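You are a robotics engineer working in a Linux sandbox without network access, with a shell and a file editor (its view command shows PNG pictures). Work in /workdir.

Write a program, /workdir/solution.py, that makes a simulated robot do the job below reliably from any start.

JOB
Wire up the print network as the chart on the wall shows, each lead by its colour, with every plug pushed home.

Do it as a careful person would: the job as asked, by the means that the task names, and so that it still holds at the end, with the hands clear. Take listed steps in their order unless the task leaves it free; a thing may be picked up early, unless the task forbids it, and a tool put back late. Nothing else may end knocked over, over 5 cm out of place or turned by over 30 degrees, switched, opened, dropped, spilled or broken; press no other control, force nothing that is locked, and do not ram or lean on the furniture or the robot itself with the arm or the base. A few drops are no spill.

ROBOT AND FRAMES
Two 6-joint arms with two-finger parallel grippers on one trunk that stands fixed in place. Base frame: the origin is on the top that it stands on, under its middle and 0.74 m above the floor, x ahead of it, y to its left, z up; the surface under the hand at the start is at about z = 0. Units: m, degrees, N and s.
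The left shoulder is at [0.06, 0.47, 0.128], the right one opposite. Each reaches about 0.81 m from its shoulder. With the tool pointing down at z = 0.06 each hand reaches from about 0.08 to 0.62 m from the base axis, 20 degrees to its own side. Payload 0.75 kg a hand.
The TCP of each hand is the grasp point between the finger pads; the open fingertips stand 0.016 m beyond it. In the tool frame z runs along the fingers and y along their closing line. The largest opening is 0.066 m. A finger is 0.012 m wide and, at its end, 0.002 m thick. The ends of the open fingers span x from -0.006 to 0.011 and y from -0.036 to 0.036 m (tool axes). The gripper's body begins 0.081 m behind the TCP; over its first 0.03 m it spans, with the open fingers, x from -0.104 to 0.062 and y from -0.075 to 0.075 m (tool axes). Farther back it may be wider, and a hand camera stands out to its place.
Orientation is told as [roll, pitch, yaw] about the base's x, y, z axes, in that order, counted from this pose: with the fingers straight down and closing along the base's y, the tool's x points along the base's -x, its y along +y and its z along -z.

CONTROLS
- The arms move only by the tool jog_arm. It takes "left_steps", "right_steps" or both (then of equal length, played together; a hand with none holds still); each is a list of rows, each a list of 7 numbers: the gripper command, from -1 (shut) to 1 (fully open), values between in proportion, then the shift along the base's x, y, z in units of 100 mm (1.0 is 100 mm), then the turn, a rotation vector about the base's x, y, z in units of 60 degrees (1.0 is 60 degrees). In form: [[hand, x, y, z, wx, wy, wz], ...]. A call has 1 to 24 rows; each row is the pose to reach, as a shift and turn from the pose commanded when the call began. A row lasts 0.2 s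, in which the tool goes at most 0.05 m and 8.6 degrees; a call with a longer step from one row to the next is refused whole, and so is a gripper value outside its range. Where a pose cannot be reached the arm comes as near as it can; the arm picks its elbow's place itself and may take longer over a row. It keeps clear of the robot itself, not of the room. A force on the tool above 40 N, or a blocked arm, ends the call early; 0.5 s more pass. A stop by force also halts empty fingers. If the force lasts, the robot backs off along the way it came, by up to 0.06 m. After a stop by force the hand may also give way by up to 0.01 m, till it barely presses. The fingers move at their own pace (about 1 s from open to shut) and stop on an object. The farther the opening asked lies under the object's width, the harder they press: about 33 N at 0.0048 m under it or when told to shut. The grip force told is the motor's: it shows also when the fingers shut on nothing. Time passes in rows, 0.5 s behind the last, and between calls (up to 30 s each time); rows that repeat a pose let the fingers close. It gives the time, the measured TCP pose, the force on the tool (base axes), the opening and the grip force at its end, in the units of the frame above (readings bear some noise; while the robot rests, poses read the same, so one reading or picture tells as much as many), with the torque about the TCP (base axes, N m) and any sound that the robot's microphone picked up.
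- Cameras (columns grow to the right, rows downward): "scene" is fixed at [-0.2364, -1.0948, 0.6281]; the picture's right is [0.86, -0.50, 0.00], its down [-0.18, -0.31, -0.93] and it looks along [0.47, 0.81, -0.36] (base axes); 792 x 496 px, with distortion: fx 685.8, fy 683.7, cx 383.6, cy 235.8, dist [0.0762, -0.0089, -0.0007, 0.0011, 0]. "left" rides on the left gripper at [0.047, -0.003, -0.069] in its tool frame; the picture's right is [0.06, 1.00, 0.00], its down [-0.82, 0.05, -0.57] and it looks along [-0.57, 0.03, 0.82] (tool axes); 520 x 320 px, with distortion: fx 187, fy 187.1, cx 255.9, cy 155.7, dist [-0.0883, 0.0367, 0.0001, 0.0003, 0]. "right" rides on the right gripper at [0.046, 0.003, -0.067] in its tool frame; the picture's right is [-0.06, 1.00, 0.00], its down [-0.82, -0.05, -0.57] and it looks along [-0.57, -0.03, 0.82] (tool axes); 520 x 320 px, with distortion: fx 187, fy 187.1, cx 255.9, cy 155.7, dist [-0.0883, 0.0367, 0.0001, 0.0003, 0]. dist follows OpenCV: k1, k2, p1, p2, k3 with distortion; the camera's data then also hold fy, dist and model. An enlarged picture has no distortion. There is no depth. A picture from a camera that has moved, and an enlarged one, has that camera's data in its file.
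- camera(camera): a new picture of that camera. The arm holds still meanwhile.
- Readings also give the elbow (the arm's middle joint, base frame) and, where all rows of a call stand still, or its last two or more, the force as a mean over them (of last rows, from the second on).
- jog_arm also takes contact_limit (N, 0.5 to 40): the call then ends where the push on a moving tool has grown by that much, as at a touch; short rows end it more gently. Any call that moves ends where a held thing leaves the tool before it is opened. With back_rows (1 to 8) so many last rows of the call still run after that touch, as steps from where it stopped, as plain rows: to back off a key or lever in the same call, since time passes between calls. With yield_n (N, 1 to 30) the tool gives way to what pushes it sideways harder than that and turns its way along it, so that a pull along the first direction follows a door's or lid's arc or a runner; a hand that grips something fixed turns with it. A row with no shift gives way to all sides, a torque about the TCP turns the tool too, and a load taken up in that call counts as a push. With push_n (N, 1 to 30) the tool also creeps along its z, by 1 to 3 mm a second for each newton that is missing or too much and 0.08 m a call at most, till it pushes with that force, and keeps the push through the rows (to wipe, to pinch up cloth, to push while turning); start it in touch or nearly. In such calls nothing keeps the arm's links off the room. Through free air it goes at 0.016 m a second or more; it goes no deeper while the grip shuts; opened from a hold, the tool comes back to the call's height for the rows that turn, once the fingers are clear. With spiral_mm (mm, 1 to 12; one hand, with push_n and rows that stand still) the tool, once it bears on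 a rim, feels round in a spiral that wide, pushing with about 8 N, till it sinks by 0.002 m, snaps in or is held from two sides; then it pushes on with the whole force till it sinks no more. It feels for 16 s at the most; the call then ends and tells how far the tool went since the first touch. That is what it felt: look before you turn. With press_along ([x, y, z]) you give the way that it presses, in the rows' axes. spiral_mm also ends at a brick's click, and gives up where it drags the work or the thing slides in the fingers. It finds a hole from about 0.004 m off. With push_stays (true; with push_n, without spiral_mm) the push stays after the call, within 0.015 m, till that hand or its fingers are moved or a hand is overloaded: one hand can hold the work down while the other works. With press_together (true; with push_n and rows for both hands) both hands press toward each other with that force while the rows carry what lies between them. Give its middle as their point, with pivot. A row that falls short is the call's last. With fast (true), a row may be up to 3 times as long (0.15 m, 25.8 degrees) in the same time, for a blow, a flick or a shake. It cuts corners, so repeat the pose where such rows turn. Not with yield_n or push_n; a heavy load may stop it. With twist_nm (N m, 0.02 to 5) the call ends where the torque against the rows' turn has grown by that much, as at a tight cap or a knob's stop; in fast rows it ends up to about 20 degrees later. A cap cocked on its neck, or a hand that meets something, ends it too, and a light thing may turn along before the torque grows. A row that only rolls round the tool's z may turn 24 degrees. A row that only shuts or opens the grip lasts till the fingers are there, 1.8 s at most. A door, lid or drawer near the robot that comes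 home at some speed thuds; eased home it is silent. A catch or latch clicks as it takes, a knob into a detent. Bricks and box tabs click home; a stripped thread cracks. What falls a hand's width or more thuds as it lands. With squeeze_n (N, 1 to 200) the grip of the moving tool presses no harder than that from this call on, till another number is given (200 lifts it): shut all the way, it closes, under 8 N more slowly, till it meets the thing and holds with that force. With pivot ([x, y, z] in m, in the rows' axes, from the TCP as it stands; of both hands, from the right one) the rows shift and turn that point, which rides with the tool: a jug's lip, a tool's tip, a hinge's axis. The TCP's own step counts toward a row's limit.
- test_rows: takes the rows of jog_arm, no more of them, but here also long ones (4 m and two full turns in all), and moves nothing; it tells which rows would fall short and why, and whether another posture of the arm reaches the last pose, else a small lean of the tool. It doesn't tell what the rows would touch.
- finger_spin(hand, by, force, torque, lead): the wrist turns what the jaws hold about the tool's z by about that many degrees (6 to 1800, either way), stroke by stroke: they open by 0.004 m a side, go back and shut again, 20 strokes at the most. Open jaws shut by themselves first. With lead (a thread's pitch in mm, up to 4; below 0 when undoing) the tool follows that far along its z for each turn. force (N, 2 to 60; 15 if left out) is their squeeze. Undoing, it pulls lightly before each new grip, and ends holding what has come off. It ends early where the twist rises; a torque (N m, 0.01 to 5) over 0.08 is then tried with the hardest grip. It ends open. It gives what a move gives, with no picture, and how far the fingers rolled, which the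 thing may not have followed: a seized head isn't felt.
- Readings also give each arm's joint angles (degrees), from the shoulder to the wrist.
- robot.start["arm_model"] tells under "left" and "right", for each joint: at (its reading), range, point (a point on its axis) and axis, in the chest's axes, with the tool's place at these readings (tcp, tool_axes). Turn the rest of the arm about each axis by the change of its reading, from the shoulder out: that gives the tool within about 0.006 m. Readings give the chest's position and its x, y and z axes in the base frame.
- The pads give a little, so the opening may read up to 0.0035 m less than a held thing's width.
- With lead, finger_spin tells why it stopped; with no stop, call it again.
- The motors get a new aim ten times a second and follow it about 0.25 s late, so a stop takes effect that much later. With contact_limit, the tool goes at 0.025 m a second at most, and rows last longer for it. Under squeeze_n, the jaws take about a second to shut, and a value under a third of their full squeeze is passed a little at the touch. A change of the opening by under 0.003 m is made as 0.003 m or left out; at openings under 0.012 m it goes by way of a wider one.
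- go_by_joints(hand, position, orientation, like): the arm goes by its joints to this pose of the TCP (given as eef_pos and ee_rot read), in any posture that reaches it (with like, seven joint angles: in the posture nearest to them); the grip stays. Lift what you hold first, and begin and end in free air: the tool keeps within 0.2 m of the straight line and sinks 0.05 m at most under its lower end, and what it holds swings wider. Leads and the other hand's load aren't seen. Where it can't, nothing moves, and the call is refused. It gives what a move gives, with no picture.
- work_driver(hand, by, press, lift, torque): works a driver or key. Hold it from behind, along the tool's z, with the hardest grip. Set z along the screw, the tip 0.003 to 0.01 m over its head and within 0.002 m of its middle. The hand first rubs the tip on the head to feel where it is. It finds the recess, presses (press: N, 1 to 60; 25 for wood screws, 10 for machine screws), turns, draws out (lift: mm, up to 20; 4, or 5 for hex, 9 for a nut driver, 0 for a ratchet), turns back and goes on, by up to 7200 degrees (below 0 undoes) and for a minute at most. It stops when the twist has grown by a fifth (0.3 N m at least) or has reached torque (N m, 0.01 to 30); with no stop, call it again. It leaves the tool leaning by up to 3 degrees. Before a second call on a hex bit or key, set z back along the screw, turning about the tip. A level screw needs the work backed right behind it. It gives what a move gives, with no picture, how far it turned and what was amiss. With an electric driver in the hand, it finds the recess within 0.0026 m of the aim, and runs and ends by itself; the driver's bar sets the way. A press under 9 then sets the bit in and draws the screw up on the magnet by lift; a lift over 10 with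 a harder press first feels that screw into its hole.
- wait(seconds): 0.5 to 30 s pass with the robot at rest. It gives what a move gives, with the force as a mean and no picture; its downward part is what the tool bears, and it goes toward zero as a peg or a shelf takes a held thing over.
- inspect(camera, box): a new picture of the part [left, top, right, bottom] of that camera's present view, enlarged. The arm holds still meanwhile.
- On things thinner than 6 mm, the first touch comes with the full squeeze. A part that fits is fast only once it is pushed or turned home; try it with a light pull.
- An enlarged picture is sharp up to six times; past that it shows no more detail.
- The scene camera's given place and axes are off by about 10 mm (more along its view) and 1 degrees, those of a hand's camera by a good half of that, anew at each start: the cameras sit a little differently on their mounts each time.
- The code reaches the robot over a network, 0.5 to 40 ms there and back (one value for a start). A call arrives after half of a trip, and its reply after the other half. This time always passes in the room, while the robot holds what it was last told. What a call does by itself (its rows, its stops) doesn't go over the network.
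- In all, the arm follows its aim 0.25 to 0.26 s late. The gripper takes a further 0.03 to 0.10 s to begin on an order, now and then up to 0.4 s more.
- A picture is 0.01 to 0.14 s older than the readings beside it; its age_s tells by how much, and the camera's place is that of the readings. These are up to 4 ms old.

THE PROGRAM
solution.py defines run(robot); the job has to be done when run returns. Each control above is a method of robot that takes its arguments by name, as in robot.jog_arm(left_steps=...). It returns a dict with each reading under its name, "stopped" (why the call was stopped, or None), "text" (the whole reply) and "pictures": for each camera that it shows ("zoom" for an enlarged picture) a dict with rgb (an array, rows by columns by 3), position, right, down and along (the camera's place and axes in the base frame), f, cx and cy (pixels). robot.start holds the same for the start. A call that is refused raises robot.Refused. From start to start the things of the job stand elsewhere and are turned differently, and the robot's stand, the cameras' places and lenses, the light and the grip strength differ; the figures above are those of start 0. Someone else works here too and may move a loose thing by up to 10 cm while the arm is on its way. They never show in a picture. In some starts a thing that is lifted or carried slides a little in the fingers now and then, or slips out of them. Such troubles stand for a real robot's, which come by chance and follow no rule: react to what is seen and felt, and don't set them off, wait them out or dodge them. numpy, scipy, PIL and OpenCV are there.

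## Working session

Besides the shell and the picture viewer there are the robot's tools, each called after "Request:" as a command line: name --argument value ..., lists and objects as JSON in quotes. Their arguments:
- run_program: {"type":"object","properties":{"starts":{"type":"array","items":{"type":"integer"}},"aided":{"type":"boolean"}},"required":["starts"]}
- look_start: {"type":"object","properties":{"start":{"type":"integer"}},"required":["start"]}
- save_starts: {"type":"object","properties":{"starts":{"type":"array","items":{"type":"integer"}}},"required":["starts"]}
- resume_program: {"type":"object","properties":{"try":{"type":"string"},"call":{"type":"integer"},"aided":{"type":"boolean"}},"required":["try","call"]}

Start 0 reads:
t: 0.0
left_eef_pos: [0.3379, 0.1015, 0.2681]
left_ee_rot: [0.7, 0.5, -0.3]
left_force: [0.1, 0.5, -0.1]
left_torque: [0.01, -0.02, 0.01]
left_finger_gap: 0.0659
left_grasp_force: 0.0
left_joint angles: [53.0, 24.6, 0.0, 47.5, 0.0, 108.8, 52.6]
left_elbow: [0.1678, 0.3269, 0.376]
right_eef_pos: [0.3102, -0.1677, 0.2464]
right_ee_rot: [-0.7, 0.5, 0.3]
right_force: [-0.3, 0.9, 0.0]
right_torque: [0.02, -0.03, 0.04]
right_finger_gap: 0.0659
right_grasp_force: 0.0
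right_joint angles: [50.4, 7.2, 0.0, 77.4, 0.0, 96.2, 50.1]
right_elbow: [0.1219, -0.395, 0.418]
chest position: [-0.0, -0.0001, 0.1277]
chest axes: [[1.0, 0.0, 0.0], [0.0, 1.0, 0.0], [0.0, 0.0, 1.0]]
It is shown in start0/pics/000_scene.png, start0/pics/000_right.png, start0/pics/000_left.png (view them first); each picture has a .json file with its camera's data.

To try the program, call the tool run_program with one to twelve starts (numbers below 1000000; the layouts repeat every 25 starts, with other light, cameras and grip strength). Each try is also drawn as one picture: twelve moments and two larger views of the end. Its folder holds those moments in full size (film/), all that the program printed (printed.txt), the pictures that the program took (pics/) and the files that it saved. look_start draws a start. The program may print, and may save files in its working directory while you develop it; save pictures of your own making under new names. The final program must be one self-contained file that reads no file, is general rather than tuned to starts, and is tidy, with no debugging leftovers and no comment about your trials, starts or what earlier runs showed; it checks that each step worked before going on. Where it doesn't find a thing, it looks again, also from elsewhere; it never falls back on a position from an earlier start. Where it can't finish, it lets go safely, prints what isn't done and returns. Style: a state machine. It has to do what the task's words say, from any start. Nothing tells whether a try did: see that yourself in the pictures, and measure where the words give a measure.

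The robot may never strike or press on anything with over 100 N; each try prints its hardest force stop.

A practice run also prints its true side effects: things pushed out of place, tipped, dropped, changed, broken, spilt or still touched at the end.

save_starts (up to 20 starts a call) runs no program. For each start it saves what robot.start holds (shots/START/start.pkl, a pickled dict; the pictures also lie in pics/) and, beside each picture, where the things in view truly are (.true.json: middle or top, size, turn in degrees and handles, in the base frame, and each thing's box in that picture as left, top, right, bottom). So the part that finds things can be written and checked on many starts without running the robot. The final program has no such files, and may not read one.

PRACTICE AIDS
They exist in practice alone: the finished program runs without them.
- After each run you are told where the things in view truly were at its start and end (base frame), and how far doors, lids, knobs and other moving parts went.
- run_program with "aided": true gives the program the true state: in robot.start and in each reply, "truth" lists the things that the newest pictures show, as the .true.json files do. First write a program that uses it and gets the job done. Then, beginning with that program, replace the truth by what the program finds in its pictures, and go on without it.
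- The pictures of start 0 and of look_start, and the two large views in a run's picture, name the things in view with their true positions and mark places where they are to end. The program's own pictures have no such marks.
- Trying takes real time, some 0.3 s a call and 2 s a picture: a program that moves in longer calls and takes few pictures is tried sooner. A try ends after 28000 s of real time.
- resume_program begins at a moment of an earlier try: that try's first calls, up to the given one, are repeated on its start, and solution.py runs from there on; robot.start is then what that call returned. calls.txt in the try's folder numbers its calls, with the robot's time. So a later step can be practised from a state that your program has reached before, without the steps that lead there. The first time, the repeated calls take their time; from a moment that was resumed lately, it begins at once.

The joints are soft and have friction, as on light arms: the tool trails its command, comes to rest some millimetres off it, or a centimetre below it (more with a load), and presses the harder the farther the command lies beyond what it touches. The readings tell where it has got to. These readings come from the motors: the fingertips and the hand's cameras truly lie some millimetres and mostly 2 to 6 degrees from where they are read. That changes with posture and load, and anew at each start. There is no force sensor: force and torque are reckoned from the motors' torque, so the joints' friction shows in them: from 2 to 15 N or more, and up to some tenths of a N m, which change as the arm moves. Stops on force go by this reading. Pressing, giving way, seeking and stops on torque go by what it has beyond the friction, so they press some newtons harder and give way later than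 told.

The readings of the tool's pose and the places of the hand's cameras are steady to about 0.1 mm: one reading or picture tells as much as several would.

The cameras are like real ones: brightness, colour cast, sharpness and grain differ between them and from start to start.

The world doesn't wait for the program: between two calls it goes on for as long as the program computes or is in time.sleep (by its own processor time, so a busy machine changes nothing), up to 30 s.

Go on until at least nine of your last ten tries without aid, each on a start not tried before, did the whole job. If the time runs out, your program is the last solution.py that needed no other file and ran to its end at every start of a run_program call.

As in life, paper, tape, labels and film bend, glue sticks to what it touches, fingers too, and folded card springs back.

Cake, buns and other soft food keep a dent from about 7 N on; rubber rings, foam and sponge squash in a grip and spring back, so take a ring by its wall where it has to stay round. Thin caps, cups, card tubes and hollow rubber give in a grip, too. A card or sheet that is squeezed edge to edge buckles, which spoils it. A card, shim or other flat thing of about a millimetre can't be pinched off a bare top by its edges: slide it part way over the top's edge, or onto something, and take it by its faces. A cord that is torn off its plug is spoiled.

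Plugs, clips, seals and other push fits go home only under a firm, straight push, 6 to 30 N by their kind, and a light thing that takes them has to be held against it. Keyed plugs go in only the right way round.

```bash
cd /workdir; ls -laR . | head -50; cat start0/pics/*.json; nproc; free -g; python3 -c "import sys; print(sys.version)"; pip list 2>/dev/null
```

```text
.:
total 16
drwxr-xr-x  4 agent agent 4096 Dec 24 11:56 .
drwxr-xr-x 22 root  root  4096 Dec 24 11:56 ..
drwxr-xr-x  2 agent agent 4096 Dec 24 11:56 pics
drwxr-xr-x  3 agent agent 4096 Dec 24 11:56 start0

./pics:
total 8
drwxr-xr-x 2 agent agent 4096 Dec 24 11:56 .
drwxr-xr-x 4 agent agent 4096 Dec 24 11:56 ..

./start0:
total 12
drwxr-xr-x 3 agent agent 4096 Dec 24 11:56 .
drwxr-xr-x 4 agent agent 4096 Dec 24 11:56 ..
drwxr-xr-x 2 agent agent 4096 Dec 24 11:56 pics

./start0/pics:
total 1120
drwxr-xr-x 2 agent agent   4096 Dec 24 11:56 .
drwxr-xr-x 3 agent agent   4096 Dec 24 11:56 ..
-rw-r--r-- 1 agent agent    274 Jan  1  1970 000_left.json
-rw-r--r-- 1 agent agent 230163 Jan  1  1970 000_left.png
-rw-r--r-- 1 agent agent    277 Jan  1  1970 000_right.json
-rw-r--r-- 1 agent agent 272174 Jan  1  1970 000_right.png
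-rw-r--r-- 1 agent agent    279 Jan  1  1970 000_scene.json
-rw-r--r-- 1 agent agent 617661 Jan  1  1970 000_scene.png
{"position": [0.2924, 0.0974, 0.3366], "right": [-0.055, 0.9984, 0.0139], "down": [0.822, 0.0374, 0.5683], "along": [0.5668, 0.0426, -0.8227], "f": 187.0, "cx": 255.9, "cy": 155.7, "fy": 187.1, "dist": [-0.0883, 0.0367, 0.0001, 0.0003, 0], "model": "radial", "age_s": 0.034}{"position": [0.2657, -0.1637, 0.3138], "right": [0.0534, 0.9985, -0.0117], "down": [0.8216, -0.0371, 0.5689], "along": [0.5675, -0.04, -0.8224], "f": 187.0, "cx": 255.9, "cy": 155.7, "fy": 187.1, "dist": [-0.0883, 0.0367, 0.0001, 0.0003, 0], "model": "radial", "age_s": 0.036}{"position": [-0.2364, -1.0948, 0.6281], "right": [0.8648, -0.5022, 0.0], "down": [-0.1788, -0.3079, -0.9344], "along": [0.4693, 0.8081, -0.3561], "f": 685.8, "cx": 383.6, "cy": 235.8, "fy": 683.7, "dist": [0.0762, -0.0089, -0.0007, 0.0011, 0], "model": "radial", "age_s": 0.066}2
               total        used        free      shared  buff/cache   available
Mem:               3           0           3           0           0           3
Swap:              0           0           0
3.13.15 (main, Aug  5 2026, 12:25:43) [GCC 15.3.0]
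```

View /workdir/start0/pics/000_scene.png

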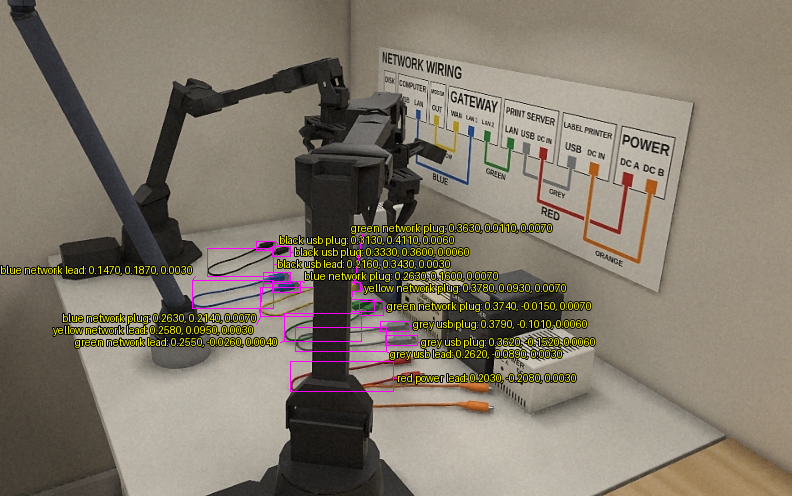

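View /workdir/start0/pics/000_right.png

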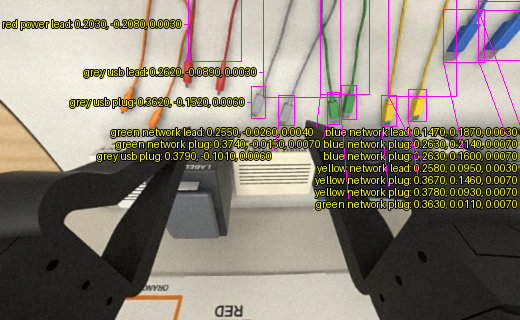

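View /workdir/start0/pics/000_left.png

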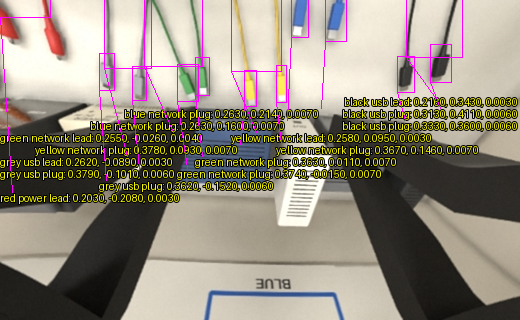

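Request:
save_starts --starts '[0,1,2,3,4,5,6,7,8,9,10,11]'

```text
shots/0: start.pkl, pics/000_scene.true.json, pics/000_right.true.json, pics/000_left.true.json
shots/1: start.pkl, pics/000_scene.true.json, pics/000_right.true.json, pics/000_left.true.json
shots/2: start.pkl, pics/000_scene.true.json, pics/000_right.true.json, pics/000_left.true.json
shots/3: start.pkl, pics/000_scene.true.json, pics/000_right.true.json, pics/000_left.true.json
shots/4: start.pkl, pics/000_scene.true.json, pics/000_right.true.json, pics/000_left.true.json
shots/5: start.pkl, pics/000_scene.true.json, pics/000_right.true.json, pics/000_left.true.json
shots/6: start.pkl, pics/000_scene.true.json, pics/000_right.true.json, pics/000_left.true.json
shots/7: start.pkl, pics/000_scene.true.json, pics/000_right.true.json, pics/000_left.true.json
shots/8: start.pkl, pics/000_scene.true.json, pics/000_right.true.json, pics/000_left.true.json
shots/9: start.pkl, pics/000_scene.true.json, pics/000_right.true.json, pics/000_left.true.json
shots/10: start.pkl, pics/000_scene.true.json, pics/000_right.true.json, pics/000_left.true.json
shots/11: start.pkl, pics/000_scene.true.json, pics/000_right.true.json, pics/000_left.true.json
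```

```bash
cd /workdir; ls -R shots/0; cat shots/0/pics/000_scene.true.json; echo; cat shots/0/pics/000_left.true.json; echo;  cat shots/0/pics/000_right.true.json; python3 -c "
import pickle
d=pickle.load(open('shots/0/start.pkl','rb'))
for k,v in d.items():
    if k=='pictures':
        for c,p in v.items(): print(c,{a:(b if a!='rgb' else b.shape) for a,b in p.items()})
    else: print(k,':',v)
"
```

```text
shots/0:
pics
start.pkl

shots/0/pics:
000_left.json
000_left.png
000_left.true.json
000_right.json
000_right.png
000_right.true.json
000_scene.json
000_scene.png
000_scene.true.json
{"time_s": 0.0, "things": [{"name": "black usb lead", "centre": [0.216, 0.343, 0.003], "corners": [[0.148, 0.337, 0.002], [0.161, 0.298, 0.002], [0.308, 0.351, 0.006], [0.289, 0.401, 0.006]], "top_z": 0.006, "box": [207, 248, 273, 276]}, {"name": "black usb plug", "centre": [0.313, 0.411, 0.006], "size": [0.016, 0.012, 0.057], "yaw": -69.0, "tilt": 90, "foot_top_z": [0.0, 0.012], "box": [256, 241, 275, 250]}, {"name": "black usb plug", "centre": [0.333, 0.36, 0.006], "size": [0.016, 0.012, 0.057], "yaw": -69.0, "tilt": 90, "foot_top_z": [0.0, 0.012], "box": [272, 246, 290, 256]}, {"name": "blue network lead", "centre": [0.147, 0.187, 0.003], "corners": [[0.082, 0.212, 0.002], [0.078, 0.165, 0.002], [0.235, 0.16, 0.007], [0.235, 0.214, 0.007]], "top_z": 0.007, "box": [192, 280, 273, 308]}, {"name": "blue network plug", "centre": [0.263, 0.214, 0.007], "size": [0.015, 0.014, 0.061], "yaw": -90.0, "tilt": 90, "foot_top_z": [0.0, 0.014], "box": [263, 272, 290, 283]}, {"name": "blue network plug", "centre": [0.263, 0.16, 0.007], "size": [0.015, 0.014, 0.061], "yaw": -90.0, "tilt": 90, "foot_top_z": [0.0, 0.014], "box": [272, 281, 300, 292]}, {"name": "yellow network lead", "centre": [0.258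, 0.095, 0.003], "corners": [[0.184, 0.098, 0.002], [0.196, 0.059, 0.002], [0.35, 0.087, 0.007], [0.339, 0.14, 0.007]], "top_z": 0.007, "box": [260, 287, 313, 316]}, {"name": "yellow network plug", "centre": [0.367, 0.146, 0.007], "size": [0.015, 0.014, 0.061], "yaw": -78.0, "tilt": 90, "foot_top_z": [0.0, 0.014]}, {"name": "yellow network plug", "centre": [0.378, 0.093, 0.007], "size": [0.015, 0.014, 0.061], "yaw": -78.0, "tilt": 90, "foot_top_z": [0.0, 0.014], "box": [351, 282, 360, 291]}, {"name": "green network lead", "centre": [0.255, -0.026, 0.004], "corners": [[0.185, -0.023, 0.003], [0.195, -0.063, 0.006], [0.347, -0.024, 0.007], [0.334, 0.01, 0.007]], "top_z": 0.007, "box": [284, 313, 361, 341]}, {"name": "green network plug", "centre": [0.363, 0.011, 0.007], "size": [0.015, 0.014, 0.061], "yaw": -87.0, "tilt": 90, "foot_top_z": [0.0, 0.014], "box": [351, 299, 374, 311]}, {"name": "green network plug", "centre": [0.374, -0.015, 0.007], "size": [0.015, 0.014, 0.061], "yaw": -72.0, "tilt": 90, "foot_top_z": [0.0, 0.014], "box": [359, 301, 383, 315]}, {"name": "grey usb lead", "centre": [0.262, -0.089, 0.003], "corners": [[0.19, -0.087, 0.002], [0.337, -0.143, 0.006], [0.353, -0.093, 0.006], [0.209, -0.045, 0.002]], "top_z": 0.006, "box": [295, 327, 386, 351]}, {"name": "grey usb plug", "centre": [0.379, -0.101, 0.006], "size": [0.016, 0.012, 0.057], "yaw": -106.0, "tilt": 90, "foot_top_z": [0.0, 0.012], "box": [380, 321, 409, 331]}, {"name": "grey usb plug", "centre": [0.362, -0.152, 0.006], "size": [0.016, 0.012, 0.057], "yaw": -109.0, "tilt": 90, "foot_top_z": [0.0, 0.012], "box": [385, 335, 417, 345]}, {"name": "red power lead", "centre": [0.203, -0.208, 0.003], "corners": [[0.127, -0.208, 0.002], [0.281, -0.258, 0.007], [0.295, -0.206, 0.007], [0.14, -0.174, 0.002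]], "top_z": 0.007, "box": [290, 361, 393, 391]}]}
{"time_s": 0.0, "things": [{"name": "black usb lead", "centre": [0.216, 0.343, 0.003], "corners": [[0.148, 0.337, 0.002], [0.161, 0.298, 0.002], [0.308, 0.351, 0.006], [0.289, 0.401, 0.006]], "top_z": 0.006, "box": [406, -15, 462, 57]}, {"name": "black usb plug", "centre": [0.313, 0.411, 0.006], "size": [0.016, 0.012, 0.057], "yaw": -69.0, "tilt": 90, "foot_top_z": [0.0, 0.012], "box": [430, 44, 451, 82]}, {"name": "black usb plug", "centre": [0.333, 0.36, 0.006], "size": [0.016, 0.012, 0.057], "yaw": -69.0, "tilt": 90, "foot_top_z": [0.0, 0.012], "box": [397, 56, 414, 92]}, {"name": "blue network lead", "centre": [0.147, 0.187, 0.003], "corners": [[0.082, 0.212, 0.002], [0.078, 0.165, 0.002], [0.235, 0.16, 0.007], [0.235, 0.214, 0.007]], "top_z": 0.007}, {"name": "blue network plug", "centre": [0.263, 0.214, 0.007], "size": [0.015, 0.014, 0.061], "yaw": -90.0, "tilt": 90, "foot_top_z": [0.0, 0.014], "box": [325, -9, 346, 41]}, {"name": "blue network plug", "centre": [0.263, 0.16, 0.007], "size": [0.015, 0.014, 0.061], "yaw": -90.0, "tilt": 90, "foot_top_z": [0.0, 0.014], "box": [291, -10, 308, 37]}, {"name": "yellow network lead", "centre": [0.258, 0.095, 0.003], "corners": [[0.184, 0.098, 0.002], [0.196, 0.059, 0.002], [0.35, 0.087, 0.007], [0.339, 0.14, 0.007]], "top_z": 0.007, "box": [231, -10, 281, 71]}, {"name": "yellow network plug", "centre": [0.367, 0.146, 0.007], "size": [0.015, 0.014, 0.061], "yaw": -78.0, "tilt": 90, "foot_top_z": [0.0, 0.014], "box": [276, 65, 286, 102]}, {"name": "yellow network plug", "centre": [0.378, 0.093, 0.007], "size": [0.015, 0.014, 0.061], "yaw": -78.0, "tilt": 90, "foot_top_z": [0.0, 0.014], "box": [244, 70, 256, 106]}, {"name": "green network lead", "centre": [0.255, -0.026, 0.004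], "corners": [[0.185, -0.023, 0.003], [0.195, -0.063, 0.006], [0.347, -0.024, 0.007], [0.334, 0.01, 0.007]], "top_z": 0.007, "box": [144, -9, 202, 66]}, {"name": "green network plug", "centre": [0.363, 0.011, 0.007], "size": [0.015, 0.014, 0.061], "yaw": -87.0, "tilt": 90, "foot_top_z": [0.0, 0.014], "box": [195, 57, 209, 95]}, {"name": "green network plug", "centre": [0.374, -0.015, 0.007], "size": [0.015, 0.014, 0.061], "yaw": -72.0, "tilt": 90, "foot_top_z": [0.0, 0.014], "box": [177, 64, 198, 101]}, {"name": "grey usb lead", "centre": [0.262, -0.089, 0.003], "corners": [[0.19, -0.087, 0.002], [0.337, -0.143, 0.006], [0.353, -0.093, 0.006], [0.209, -0.045, 0.002]], "top_z": 0.006, "box": [104, -10, 151, 68]}, {"name": "grey usb plug", "centre": [0.379, -0.101, 0.006], "size": [0.016, 0.012, 0.057], "yaw": -106.0, "tilt": 90, "foot_top_z": [0.0, 0.012], "box": [132, 66, 146, 100]}, {"name": "grey usb plug", "centre": [0.362, -0.152, 0.006], "size": [0.016, 0.012, 0.057], "yaw": -109.0, "tilt": 90, "foot_top_z": [0.0, 0.012], "box": [99, 53, 114, 90]}, {"name": "red power lead", "centre": [0.203, -0.208, 0.003], "corners": [[0.127, -0.208, 0.002], [0.281, -0.258, 0.007], [0.295, -0.206, 0.007], [0.14, -0.174, 0.002]], "top_z": 0.007, "box": [-25, -27, 50, 17]}]}
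{"time_s": 0.0, "things": [{"name": "black usb lead", "centre": [0.216, 0.343, 0.003], "corners": [[0.148, 0.337, 0.002], [0.161, 0.298, 0.002], [0.308, 0.351, 0.006], [0.289, 0.401, 0.006]], "top_z": 0.006}, {"name": "black usb plug", "centre": [0.313, 0.411, 0.006], "size": [0.016, 0.012, 0.057], "yaw": -69.0, "tilt": 90, "foot_top_z": [0.0, 0.012]}, {"name": "black usb plug", "centre": [0.333, 0.36, 0.006], "size": [0.016, 0.012, 0.057], "yaw": -69.0, "tilt": 90, "foot_top_z": [0.0, 0.012]}, {"name": "blue network lead", "centre": [0.147, 0.187, 0.003], "corners": [[0.082, 0.212, 0.002], [0.078, 0.165, 0.002], [0.235, 0.16, 0.007], [0.235, 0.214, 0.007]], "top_z": 0.007, "box": [478, -33, 562, 10]}, {"name": "blue network plug", "centre": [0.263, 0.214, 0.007], "size": [0.015, 0.014, 0.061], "yaw": -90.0, "tilt": 90, "foot_top_z": [0.0, 0.014], "box": [478, 1, 537, 60]}, {"name": "blue network plug", "centre": [0.263, 0.16, 0.007], "size": [0.015, 0.014, 0.061], "yaw": -90.0, "tilt": 90, "foot_top_z": [0.0, 0.014], "box": [443, 9, 484, 62]}, {"name": "yellow network lead", "centre": [0.258, 0.095, 0.003], "corners": [[0.184, 0.098, 0.002], [0.196, 0.059, 0.002], [0.35, 0.087, 0.007], [0.339, 0.14, 0.007]], "top_z": 0.007, "box": [388, -14, 456, 96]}, {"name": "yellow network plug", "centre": [0.367, 0.146, 0.007], "size": [0.015, 0.014, 0.061], "yaw": -78.0, "tilt": 90, "foot_top_z": [0.0, 0.014], "box": [408, 89, 426, 121]}, {"name": "yellow network plug", "centre": [0.378, 0.093, 0.007], "size": [0.015, 0.014, 0.061], "yaw": -78.0, "tilt": 90, "foot_top_z": [0.0, 0.014], "box": [381, 95, 396, 126]}, {"name": "green network lead", "centre": [0.255, -0.026, 0.004], "corners": [[0.185, -0.023, 0.003], [0.195, -0.063, 0.006], [0.347, -0.024, 0.007], [0.334, 0.01, 0.007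]], "top_z": 0.007, "box": [320, -9, 369, 94]}, {"name": "green network plug", "centre": [0.363, 0.011, 0.007], "size": [0.015, 0.014, 0.061], "yaw": -87.0, "tilt": 90, "foot_top_z": [0.0, 0.014], "box": [341, 85, 356, 119]}, {"name": "green network plug", "centre": [0.374, -0.015, 0.007], "size": [0.015, 0.014, 0.061], "yaw": -72.0, "tilt": 90, "foot_top_z": [0.0, 0.014], "box": [327, 92, 339, 124]}, {"name": "grey usb lead", "centre": [0.262, -0.089, 0.003], "corners": [[0.19, -0.087, 0.002], [0.337, -0.143, 0.006], [0.353, -0.093, 0.006], [0.209, -0.045, 0.002]], "top_z": 0.006, "box": [263, -10, 340, 97]}, {"name": "grey usb plug", "centre": [0.379, -0.101, 0.006], "size": [0.016, 0.012, 0.057], "yaw": -106.0, "tilt": 90, "foot_top_z": [0.0, 0.012], "box": [278, 95, 294, 125]}, {"name": "grey usb plug", "centre": [0.362, -0.152, 0.006], "size": [0.016, 0.012, 0.057], "yaw": -109.0, "tilt": 90, "foot_top_z": [0.0, 0.012], "box": [251, 86, 265, 118]}, {"name": "red power lead", "centre": [0.203, -0.208, 0.003], "corners": [[0.127, -0.208, 0.002], [0.281, -0.258, 0.007], [0.295, -0.206, 0.007], [0.14, -0.174, 0.002]], "top_z": 0.007, "box": [188, -10, 241, 61]}]}stopped : None
text : t: 0.0
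left_eef_pos: [0.3379, 0.1015, 0.2681]
left_ee_rot: [0.7, 0.5, -0.3]
left_force: [0.1, 0.5, -0.1]
left_torque: [0.01, -0.02, 0.01]
left_finger_gap: 0.0659
left_grasp_force: 0.0
left_joint angles: [53.0, 24.6, 0.0, 47.5, 0.0, 108.8, 52.6]
left_elbow: [0.1678, 0.3269, 0.376]
right_eef_pos: [0.3102, -0.1677, 0.2464]
right_ee_rot: [-0.7, 0.5, 0.3]
right_force: [-0.3, 0.9, 0.0]
right_torque: [0.02, -0.03, 0.04]
right_finger_gap: 0.0659
right_grasp_force: 0.0
right_joint angles: [50.4, 7.2, 0.0, 77.4, 0.0, 96.2, 50.1]
right_elbow: [0.1219, -0.395, 0.418]
chest position: [-0.0, -0.0001, 0.1277]
chest axes: [[1.0, 0.0, 0.0], [0.0, 1.0, 0.0], [0.0, 0.0, 1.0]]
t : 0.0
left_eef_pos : [0.3379, 0.1015, 0.2681]
left_ee_rot : [0.7, 0.5, -0.3]
left_force : [0.1, 0.5, -0.1]
left_torque : [0.01, -0.02, 0.01]
left_finger_gap : 0.0659
left_grasp_force : 0.0
left_joint angles : [53.0, 24.6, 0.0, 47.5, 0.0, 108.8, 52.6]
left_elbow : [0.1678, 0.3269, 0.376]
right_eef_pos : [0.3102, -0.1677, 0.2464]
right_ee_rot : [-0.7, 0.5, 0.3]
right_force : [-0.3, 0.9, 0.0]
right_torque : [0.02, -0.03, 0.04]
right_finger_gap : 0.0659
right_grasp_force : 0.0
right_joint angles : [50.4, 7.2, 0.0, 77.4, 0.0, 96.2, 50.1]
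right_elbow : [0.1219, -0.395, 0.418]
chest position : [-0.0, -0.0001, 0.1277]
chest axes : [[1.0, 0.0, 0.0], [0.0, 1.0, 0.0], [0.0, 0.0, 1.0]]
scene {'position': array([-0.2364, -1.0948,  0.6281]), 'right': array([ 0.8648, -0.5022,  0.    ]), 'down': array([-0.1788, -0.3079, -0.9344]), 'along': array([ 0.4693,  0.8081, -0.3561]), 'f': 685.8, 'cx': 383.6, 'cy': 235.8, 'fy': 683.7, 'dist': array([ 0.0762, -0.0089, -0.0007,  0.0011,  0.    ]), 'model': 'radial', 'age_s': 0.066, 'rgb': (496, 792, 3)}
right {'position': array([ 0.2657, -0.1637,  0.3138]), 'right': array([ 0.0534,  0.9985, -0.0117]), 'down': array([ 0.8216, -0.0371,  0.5689]), 'along': array([ 0.5675, -0.04  , -0.8224]), 'f': 187.0, 'cx': 255.9, 'cy': 155.7, 'fy': 187.1, 'dist': array([-0.0883,  0.0367,  0.0001,  0.0003,  0.    ]), 'model': 'radial', 'age_s': 0.036, 'rgb': (320, 520, 3)}
left {'position': array([0.2924, 0.0974, 0.3366]), 'right': array([-0.055 ,  0.9984,  0.0139]), 'down': array([0.822 , 0.0374, 0.5683]), 'along': array([ 0.5668,  0.0426, -0.8227]), 'f': 187.0, 'cx': 255.9, 'cy': 155.7, 'fy': 187.1, 'dist': array([-0.0883,  0.0367,  0.0001,  0.0003,  0.    ]), 'model': 'radial', 'age_s': 0.034, 'rgb': (320, 520, 3)}
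arm_model : {'left': {'at': [52.99, 24.61, 0.0, 47.54, 0.01, 108.8, 52.61], 'range': [[-175.0, 175.0], [-104.0, 70.0], [0.0, 0.0], [2.0, 178.0], [-175.0, 175.0], [-105.0, 126.0], [-175.0, 175.0]], 'point': [[0.06, 0.47, -0.048], [0.06, 0.47, 0.0], [0.06, 0.47, 0.0], [0.1678, 0.327, 0.248], [0.2824, 0.175, 0.3093], [0.3397, 0.099, 0.34], [0.3386, 0.1004, 0.2353]], 'axis': [[0.0, 0.0, -1.0], [0.7986, 0.6019, 0.0], [0.0, 0.0, 0.0], [0.7986, 0.6019, 0.0], [-0.5729, 0.7601, -0.3067], [0.7986, 0.6019, -0.0002], [0.0101, -0.013, 0.9999]], 'slides': [False, False, False, False, False, False, False], 'tcp': [0.3377, 0.1016, 0.1403], 'tool_axes': [[-0.9999, 0.0059, 0.0094], [0.0061, 0.9999, 0.013], [-0.0093, 0.013, -0.9999]]}, 'right': {'at': [50.41, 7.21, 0.0, 77.41, -0.01, 96.25, 50.08], 'range': [[-175.0, 175.0], [-104.0, 70.0], [0.0, 0.0], [2.0, 178.0], [-175.0, 175.0], [-105.0, 126.0], [-175.0, 175.0]], 'point': [[0.06, -0.47, -0.048], [0.06, -0.47, 0.0], [0.06, -0.47, 0.0], [0.1216, -0.3955, 0.2902], [0.2485, -0.242, 0.309], [0.312, -0.1653, 0.3183], [0.311, -0.1665, 0.2136]], 'axis': [[0.0, 0.0, 1.0], [-0.7706, 0.6373, 0.0], [0.0, 0.0, 0.0], [-0.7706, 0.6373, 0.0], [0.6344, 0.7672, 0.0939], [-0.7706, 0.6373, -0.0002], [-0.0094, -0.0117, -0.9999]], 'slides': [False, False, False, False, False, False, False], 'tcp': [0.3102, -0.1676, 0.1186], 'tool_axes': [[-1.0, -0.0049, 0.0087], [-0.005, 0.9999, -0.0116], [-0.0086, -0.0117, -0.9999]]}}
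```

Request:
save_starts --starts '[12,13,14,15,16,17,18,19,20,21,22,23,24]'

```text
shots/12: start.pkl, pics/000_scene.true.json, pics/000_right.true.json, pics/000_left.true.json
shots/13: start.pkl, pics/000_scene.true.json, pics/000_right.true.json, pics/000_left.true.json
shots/14: start.pkl, pics/000_scene.true.json, pics/000_right.true.json, pics/000_left.true.json
shots/15: start.pkl, pics/000_scene.true.json, pics/000_right.true.json, pics/000_left.true.json
shots/16: start.pkl, pics/000_scene.true.json, pics/000_right.true.json, pics/000_left.true.json
shots/17: start.pkl, pics/000_scene.true.json, pics/000_right.true.json, pics/000_left.true.json
shots/18: start.pkl, pics/000_scene.true.json, pics/000_right.true.json, pics/000_left.true.json
shots/19: start.pkl, pics/000_scene.true.json, pics/000_right.true.json, pics/000_left.true.json
shots/20: start.pkl, pics/000_scene.true.json, pics/000_right.true.json, pics/000_left.true.json
shots/21: start.pkl, pics/000_scene.true.json, pics/000_right.true.json, pics/000_left.true.json
shots/22: start.pkl, pics/000_scene.true.json, pics/000_right.true.json, pics/000_left.true.json
shots/23: start.pkl, pics/000_scene.true.json, pics/000_right.true.json, pics/000_left.true.json
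shots/24: start.pkl, pics/000_scene.true.json, pics/000_right.true.json, pics/000_left.true.json
```

```bash
cd /workdir; mkdir -p v; python3 -c "
import pickle, cv2, numpy as np
for g in range(3):
    ims=[]
    for s in range(4*g,4*g+4):
        d=pickle.load(open(f'shots/{s}/start.pkl','rb'))
        ims.append(d['pictures']['scene']['rgb'][:,:,::-1])
    cv2.imwrite(f'v/sc{g}.png',np.vstack([np.hstack(ims[:2]),np.hstack(ims[2:])]))
"
```

```text
(no output)
```

View /workdir/v/sc0.png

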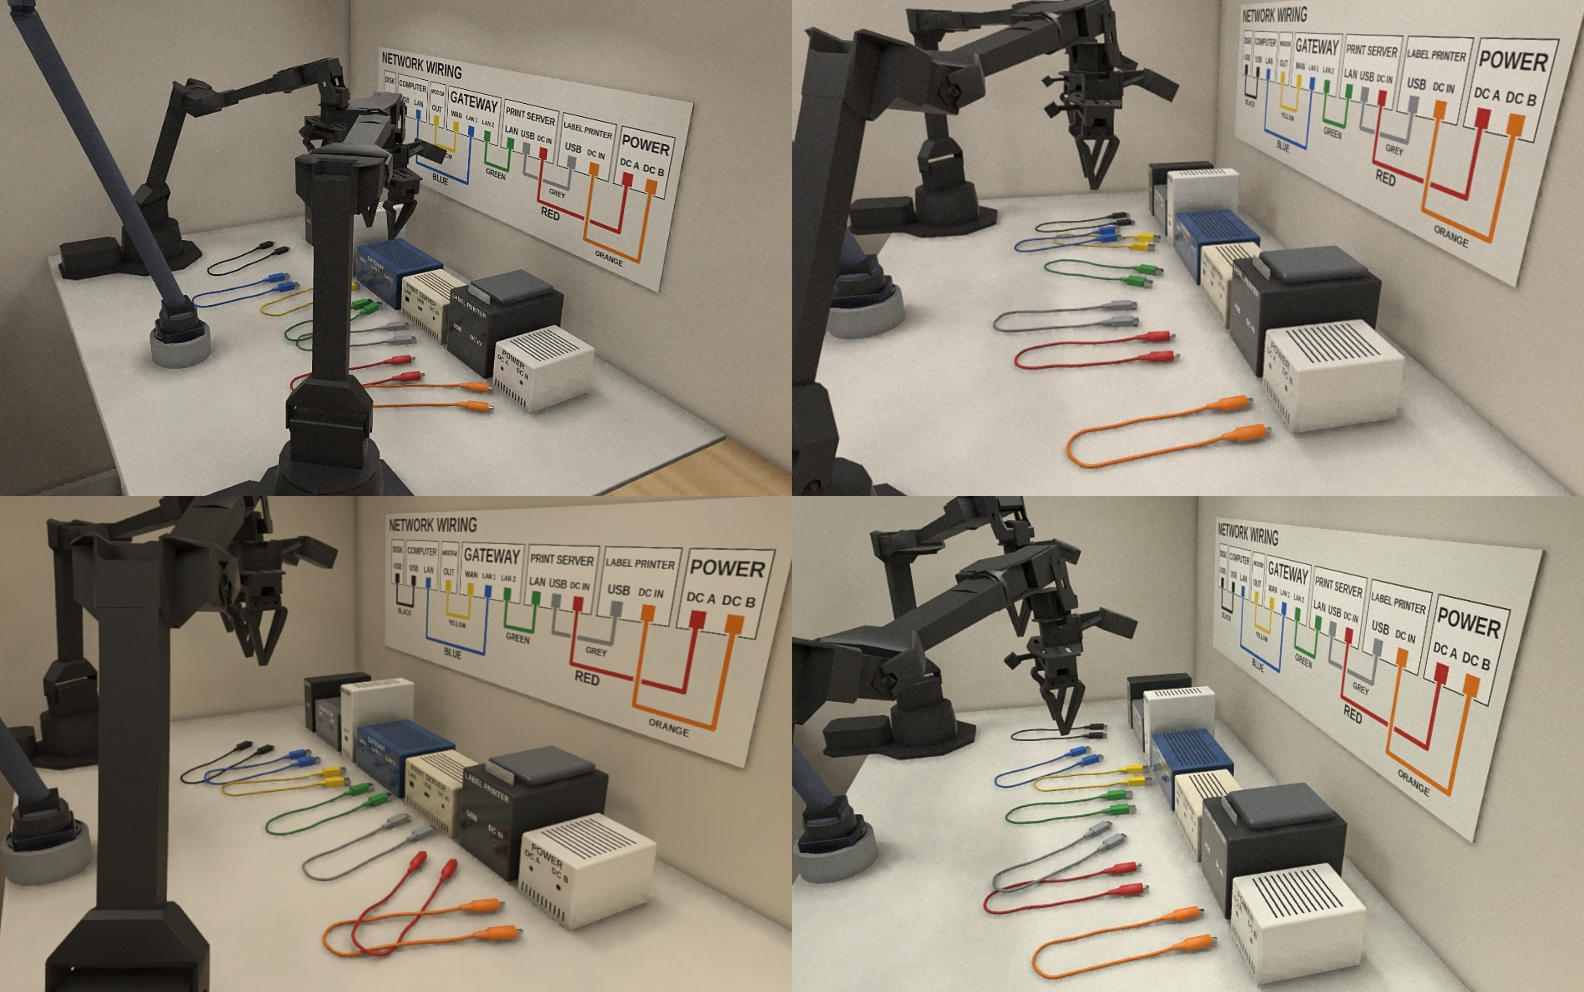

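```bash
cd /workdir; python3 -c "
import pickle, cv2, numpy as np
for g in range(4):
    ims=[]
    for s in range(4+6*g,4+6*g+6):
        if s>24: ims.append(np.zeros_like(ims[0])); continue
        d=pickle.load(open(f'shots/{s}/start.pkl','rb'))
        im=np.ascontiguousarray(d['pictures']['scene']['rgb'][:,:,::-1])
        cv2.putText(im,str(s),(10,30),0,1,(0,0,255),2)
        ims.append(cv2.resize(im,(792,496)))
    cv2.imwrite(f'v/sc{g}.png',np.vstack([np.hstack(ims[:2]),np.hstack(ims[2:4]),np.hstack(ims[4:])]))
for s in range(25):
    d=pickle.load(open(f'shots/{s}/start.pkl','rb'))
    p=d['pictures']['scene']
    print(s,p['position'],p['along'],p['f'],p['rgb'].shape,d['pictures']['left']['rgb'].shape,d['pictures']['left']['f'],d['pictures']['right']['f'],d['left_eef_pos'],d['right_eef_pos'],d['chest position'])
"
python3 - <<'E'
import json,glob,collections
c=collections.Counter()
for f in glob.glob('/workdir/shots/*/pics/*.true.json'):
    for t in json.load(open(f))['things']: c[t['name']]+=1
print(c)
E
```

```text
0 [-0.2364 -1.0948  0.6281] [ 0.4693  0.8081 -0.3561] 685.8 (496, 792, 3) (320, 520, 3) 187.0 187.0 [0.3379, 0.1015, 0.2681] [0.3102, -0.1677, 0.2464] [-0.0, -0.0001, 0.1277]
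1 [ 0.2563 -0.8803  0.4403] [ 0.2278  0.9117 -0.3419] 576.3 (496, 792, 3) (320, 520, 3) 187.0 187.0 [0.3438, 0.2374, 0.2467] [0.3381, -0.0995, 0.2456] [-0.0, -0.0002, 0.128]
2 [ 0.0447 -0.8538  0.4496] [ 0.4388  0.8338 -0.3349] 602.9 (496, 792, 3) (320, 520, 3) 187.0 187.0 [0.3156, 0.1595, 0.2839] [0.272, -0.096, 0.2925] [-0.0001, 0.0, 0.1279]
3 [ 0.3076 -0.8367  0.5051] [ 0.2246  0.8922 -0.3918] 571.5 (496, 792, 3) (320, 520, 3) 187.0 187.0 [0.2927, 0.199, 0.3135] [0.3358, -0.1063, 0.2455] [-0.0, -0.0001, 0.128]
4 [ 0.0087 -1.2195  0.6203] [ 0.3047  0.8748 -0.3767] 685.8 (496, 792, 3) (320, 520, 3) 187.0 187.0 [0.3292, 0.1254, 0.2462] [0.321, -0.1461, 0.2698] [-0.0002, 0.0001, 0.128]
5 [-0.023  -1.1979  0.5105] [ 0.3397  0.894  -0.2921] 685.8 (496, 792, 3) (320, 520, 3) 187.0 187.0 [0.3255, 0.1368, 0.2671] [0.3359, -0.1045, 0.2451] [0.0, -0.0001, 0.1279]
6 [ 0.1445 -0.9032  0.4159] [ 0.3463  0.8827 -0.3175] 585.5 (496, 792, 3) (320, 520, 3) 187.0 187.0 [0.3248, 0.137, 0.2453] [0.3084, -0.172, 0.2464] [-0.0001, 0.0001, 0.1279]
7 [ 0.1118 -0.8642  0.4246] [ 0.427   0.8435 -0.3259] 584.5 (496, 792, 3) (320, 520, 3) 187.0 187.0 [0.3229, 0.142, 0.2703] [0.3219, -0.1439, 0.2463] [0.0, 0.0, 0.128]
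8 [ 0.0361 -0.7909  0.389 ] [ 0.4589  0.8464 -0.2703] 616.2 (496, 792, 3) (320, 520, 3) 187.0 187.0 [0.341, 0.242, 0.2465] [0.3359, -0.1077, 0.2455] [-0.0001, 0.0001, 0.128]
9 [ 0.1689 -0.8702  0.4611] [ 0.3349  0.8821 -0.3314] 630.8 (496, 792, 3) (320, 520, 3) 187.0 187.0 [0.3246, 0.138, 0.2459] [0.3141, -0.1621, 0.2673] [-0.0001, 0.0001, 0.1281]
10 [ 0.2489 -0.9169  0.4267] [ 0.1884  0.9243 -0.332 ] 576.0 (496, 792, 3) (320, 520, 3) 187.0 187.0 [0.3109, 0.168, 0.2761] [0.3122, -0.1634, 0.2463] [0.0, -0.0003, 0.1279]
11 [ 0.17   -0.887   0.4958] [ 0.3272  0.8607 -0.3902] 559.5 (496, 792, 3) (320, 520, 3) 187.0 187.0 [0.3243, 0.1399, 0.2796] [0.3157, -0.1581, 0.2465] [-0.0, 0.0, 0.1282]
12 [-0.3457 -0.6029  0.4283] [ 0.6859  0.6788 -0.262 ] 632.7 (496, 792, 3) (320, 520, 3) 187.0 187.0 [0.3065, 0.1758, 0.2464] [0.3455, -0.0733, 0.2448] [0.0, 0.0, 0.128]
13 [-0.673  -1.1081  0.8976] [ 0.6626  0.6192 -0.4214] 685.8 (496, 792, 3) (320, 520, 3) 187.0 187.0 [0.326, 0.1352, 0.2458] [0.3173, -0.1543, 0.2464] [-0.0, 0.0001, 0.1282]
14 [ 0.1726 -0.8838  0.4494] [ 0.3691  0.8696 -0.3278] 615.4 (496, 792, 3) (320, 520, 3) 187.0 187.0 [0.3316, 0.1187, 0.2461] [0.3171, -0.1543, 0.2463] [0.0, -0.0002, 0.1281]
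15 [-0.3486 -1.4506  0.7942] [ 0.4313  0.8226 -0.3705] 685.8 (496, 792, 3) (320, 520, 3) 187.0 187.0 [0.3205, 0.1482, 0.2457] [0.3131, -0.1628, 0.2789] [0.0, -0.0, 0.128]
16 [ 0.2084 -0.8924  0.4172] [ 0.172   0.9292 -0.3272] 569.3 (496, 792, 3) (320, 520, 3) 187.0 187.0 [0.3426, 0.2377, 0.2459] [0.3419, -0.0855, 0.2453] [-0.0, 0.0001, 0.1281]
17 [ 0.1576 -0.9138  0.3689] [ 0.3233  0.9114 -0.2545] 587.6 (496, 792, 3) (320, 520, 3) 187.0 187.0 [0.3311, 0.1208, 0.2453] [0.3319, -0.1196, 0.2456] [0.0, 0.0001, 0.1279]
18 [ 0.1807 -0.9069  0.4148] [ 0.2889  0.9065 -0.3077] 601.4 (496, 792, 3) (320, 520, 3) 187.0 187.0 [0.2691, 0.1045, 0.2846] [0.3155, -0.1584, 0.2461] [-0.0, -0.0001, 0.1279]
19 [-0.0044 -0.8466  0.3871] [ 0.4509  0.8524 -0.2649] 622.6 (496, 792, 3) (320, 520, 3) 187.0 187.0 [0.3218, 0.1444, 0.2458] [0.3351, -0.1087, 0.2453] [0.0001, 0.0001, 0.1282]
20 [ 0.2427 -0.8261  0.5739] [ 0.1439  0.8688 -0.4738] 511.2 (496, 792, 3) (320, 520, 3) 187.0 187.0 [0.3881, 0.2763, 0.2464] [0.3318, -0.12, 0.2655] [0.0, 0.0, 0.1278]
21 [-0.0024 -0.8434  0.4074] [ 0.4274  0.8567 -0.2889] 625.5 (496, 792, 3) (320, 520, 3) 187.0 187.0 [0.3096, 0.1694, 0.2465] [0.3427, -0.0852, 0.2448] [-0.0, -0.0003, 0.128]
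22 [ 0.1713 -0.9016  0.3872] [ 0.359   0.891  -0.2778] 588.9 (496, 792, 3) (320, 520, 3) 187.0 187.0 [0.3194, 0.1504, 0.246] [0.3329, -0.1182, 0.2458] [0.0001, -0.0001, 0.128]
23 [ 0.2504 -0.8605  0.5749] [ 0.2274  0.8569 -0.4626] 536.1 (496, 792, 3) (320, 520, 3) 187.0 187.0 [0.3249, 0.1374, 0.2458] [0.3294, -0.1252, 0.2461] [0.0001, 0.0001, 0.1279]
24 [ 0.2203 -0.8987  0.4483] [ 0.2651  0.9041 -0.3352] 602.3 (496, 792, 3) (320, 520, 3) 187.0 187.0 [0.3222, 0.1447, 0.2461] [0.2723, -0.0959, 0.284] [-0.0, 0.0, 0.128]
Counter({'black usb plug': 150, 'blue network plug': 150, 'yellow network plug': 150, 'green network plug': 150, 'grey usb plug': 150, 'black usb lead': 75, 'blue network lead': 75, 'yellow network lead': 75, 'green network lead': 75, 'grey usb lead': 75, 'red power lead': 75})
```

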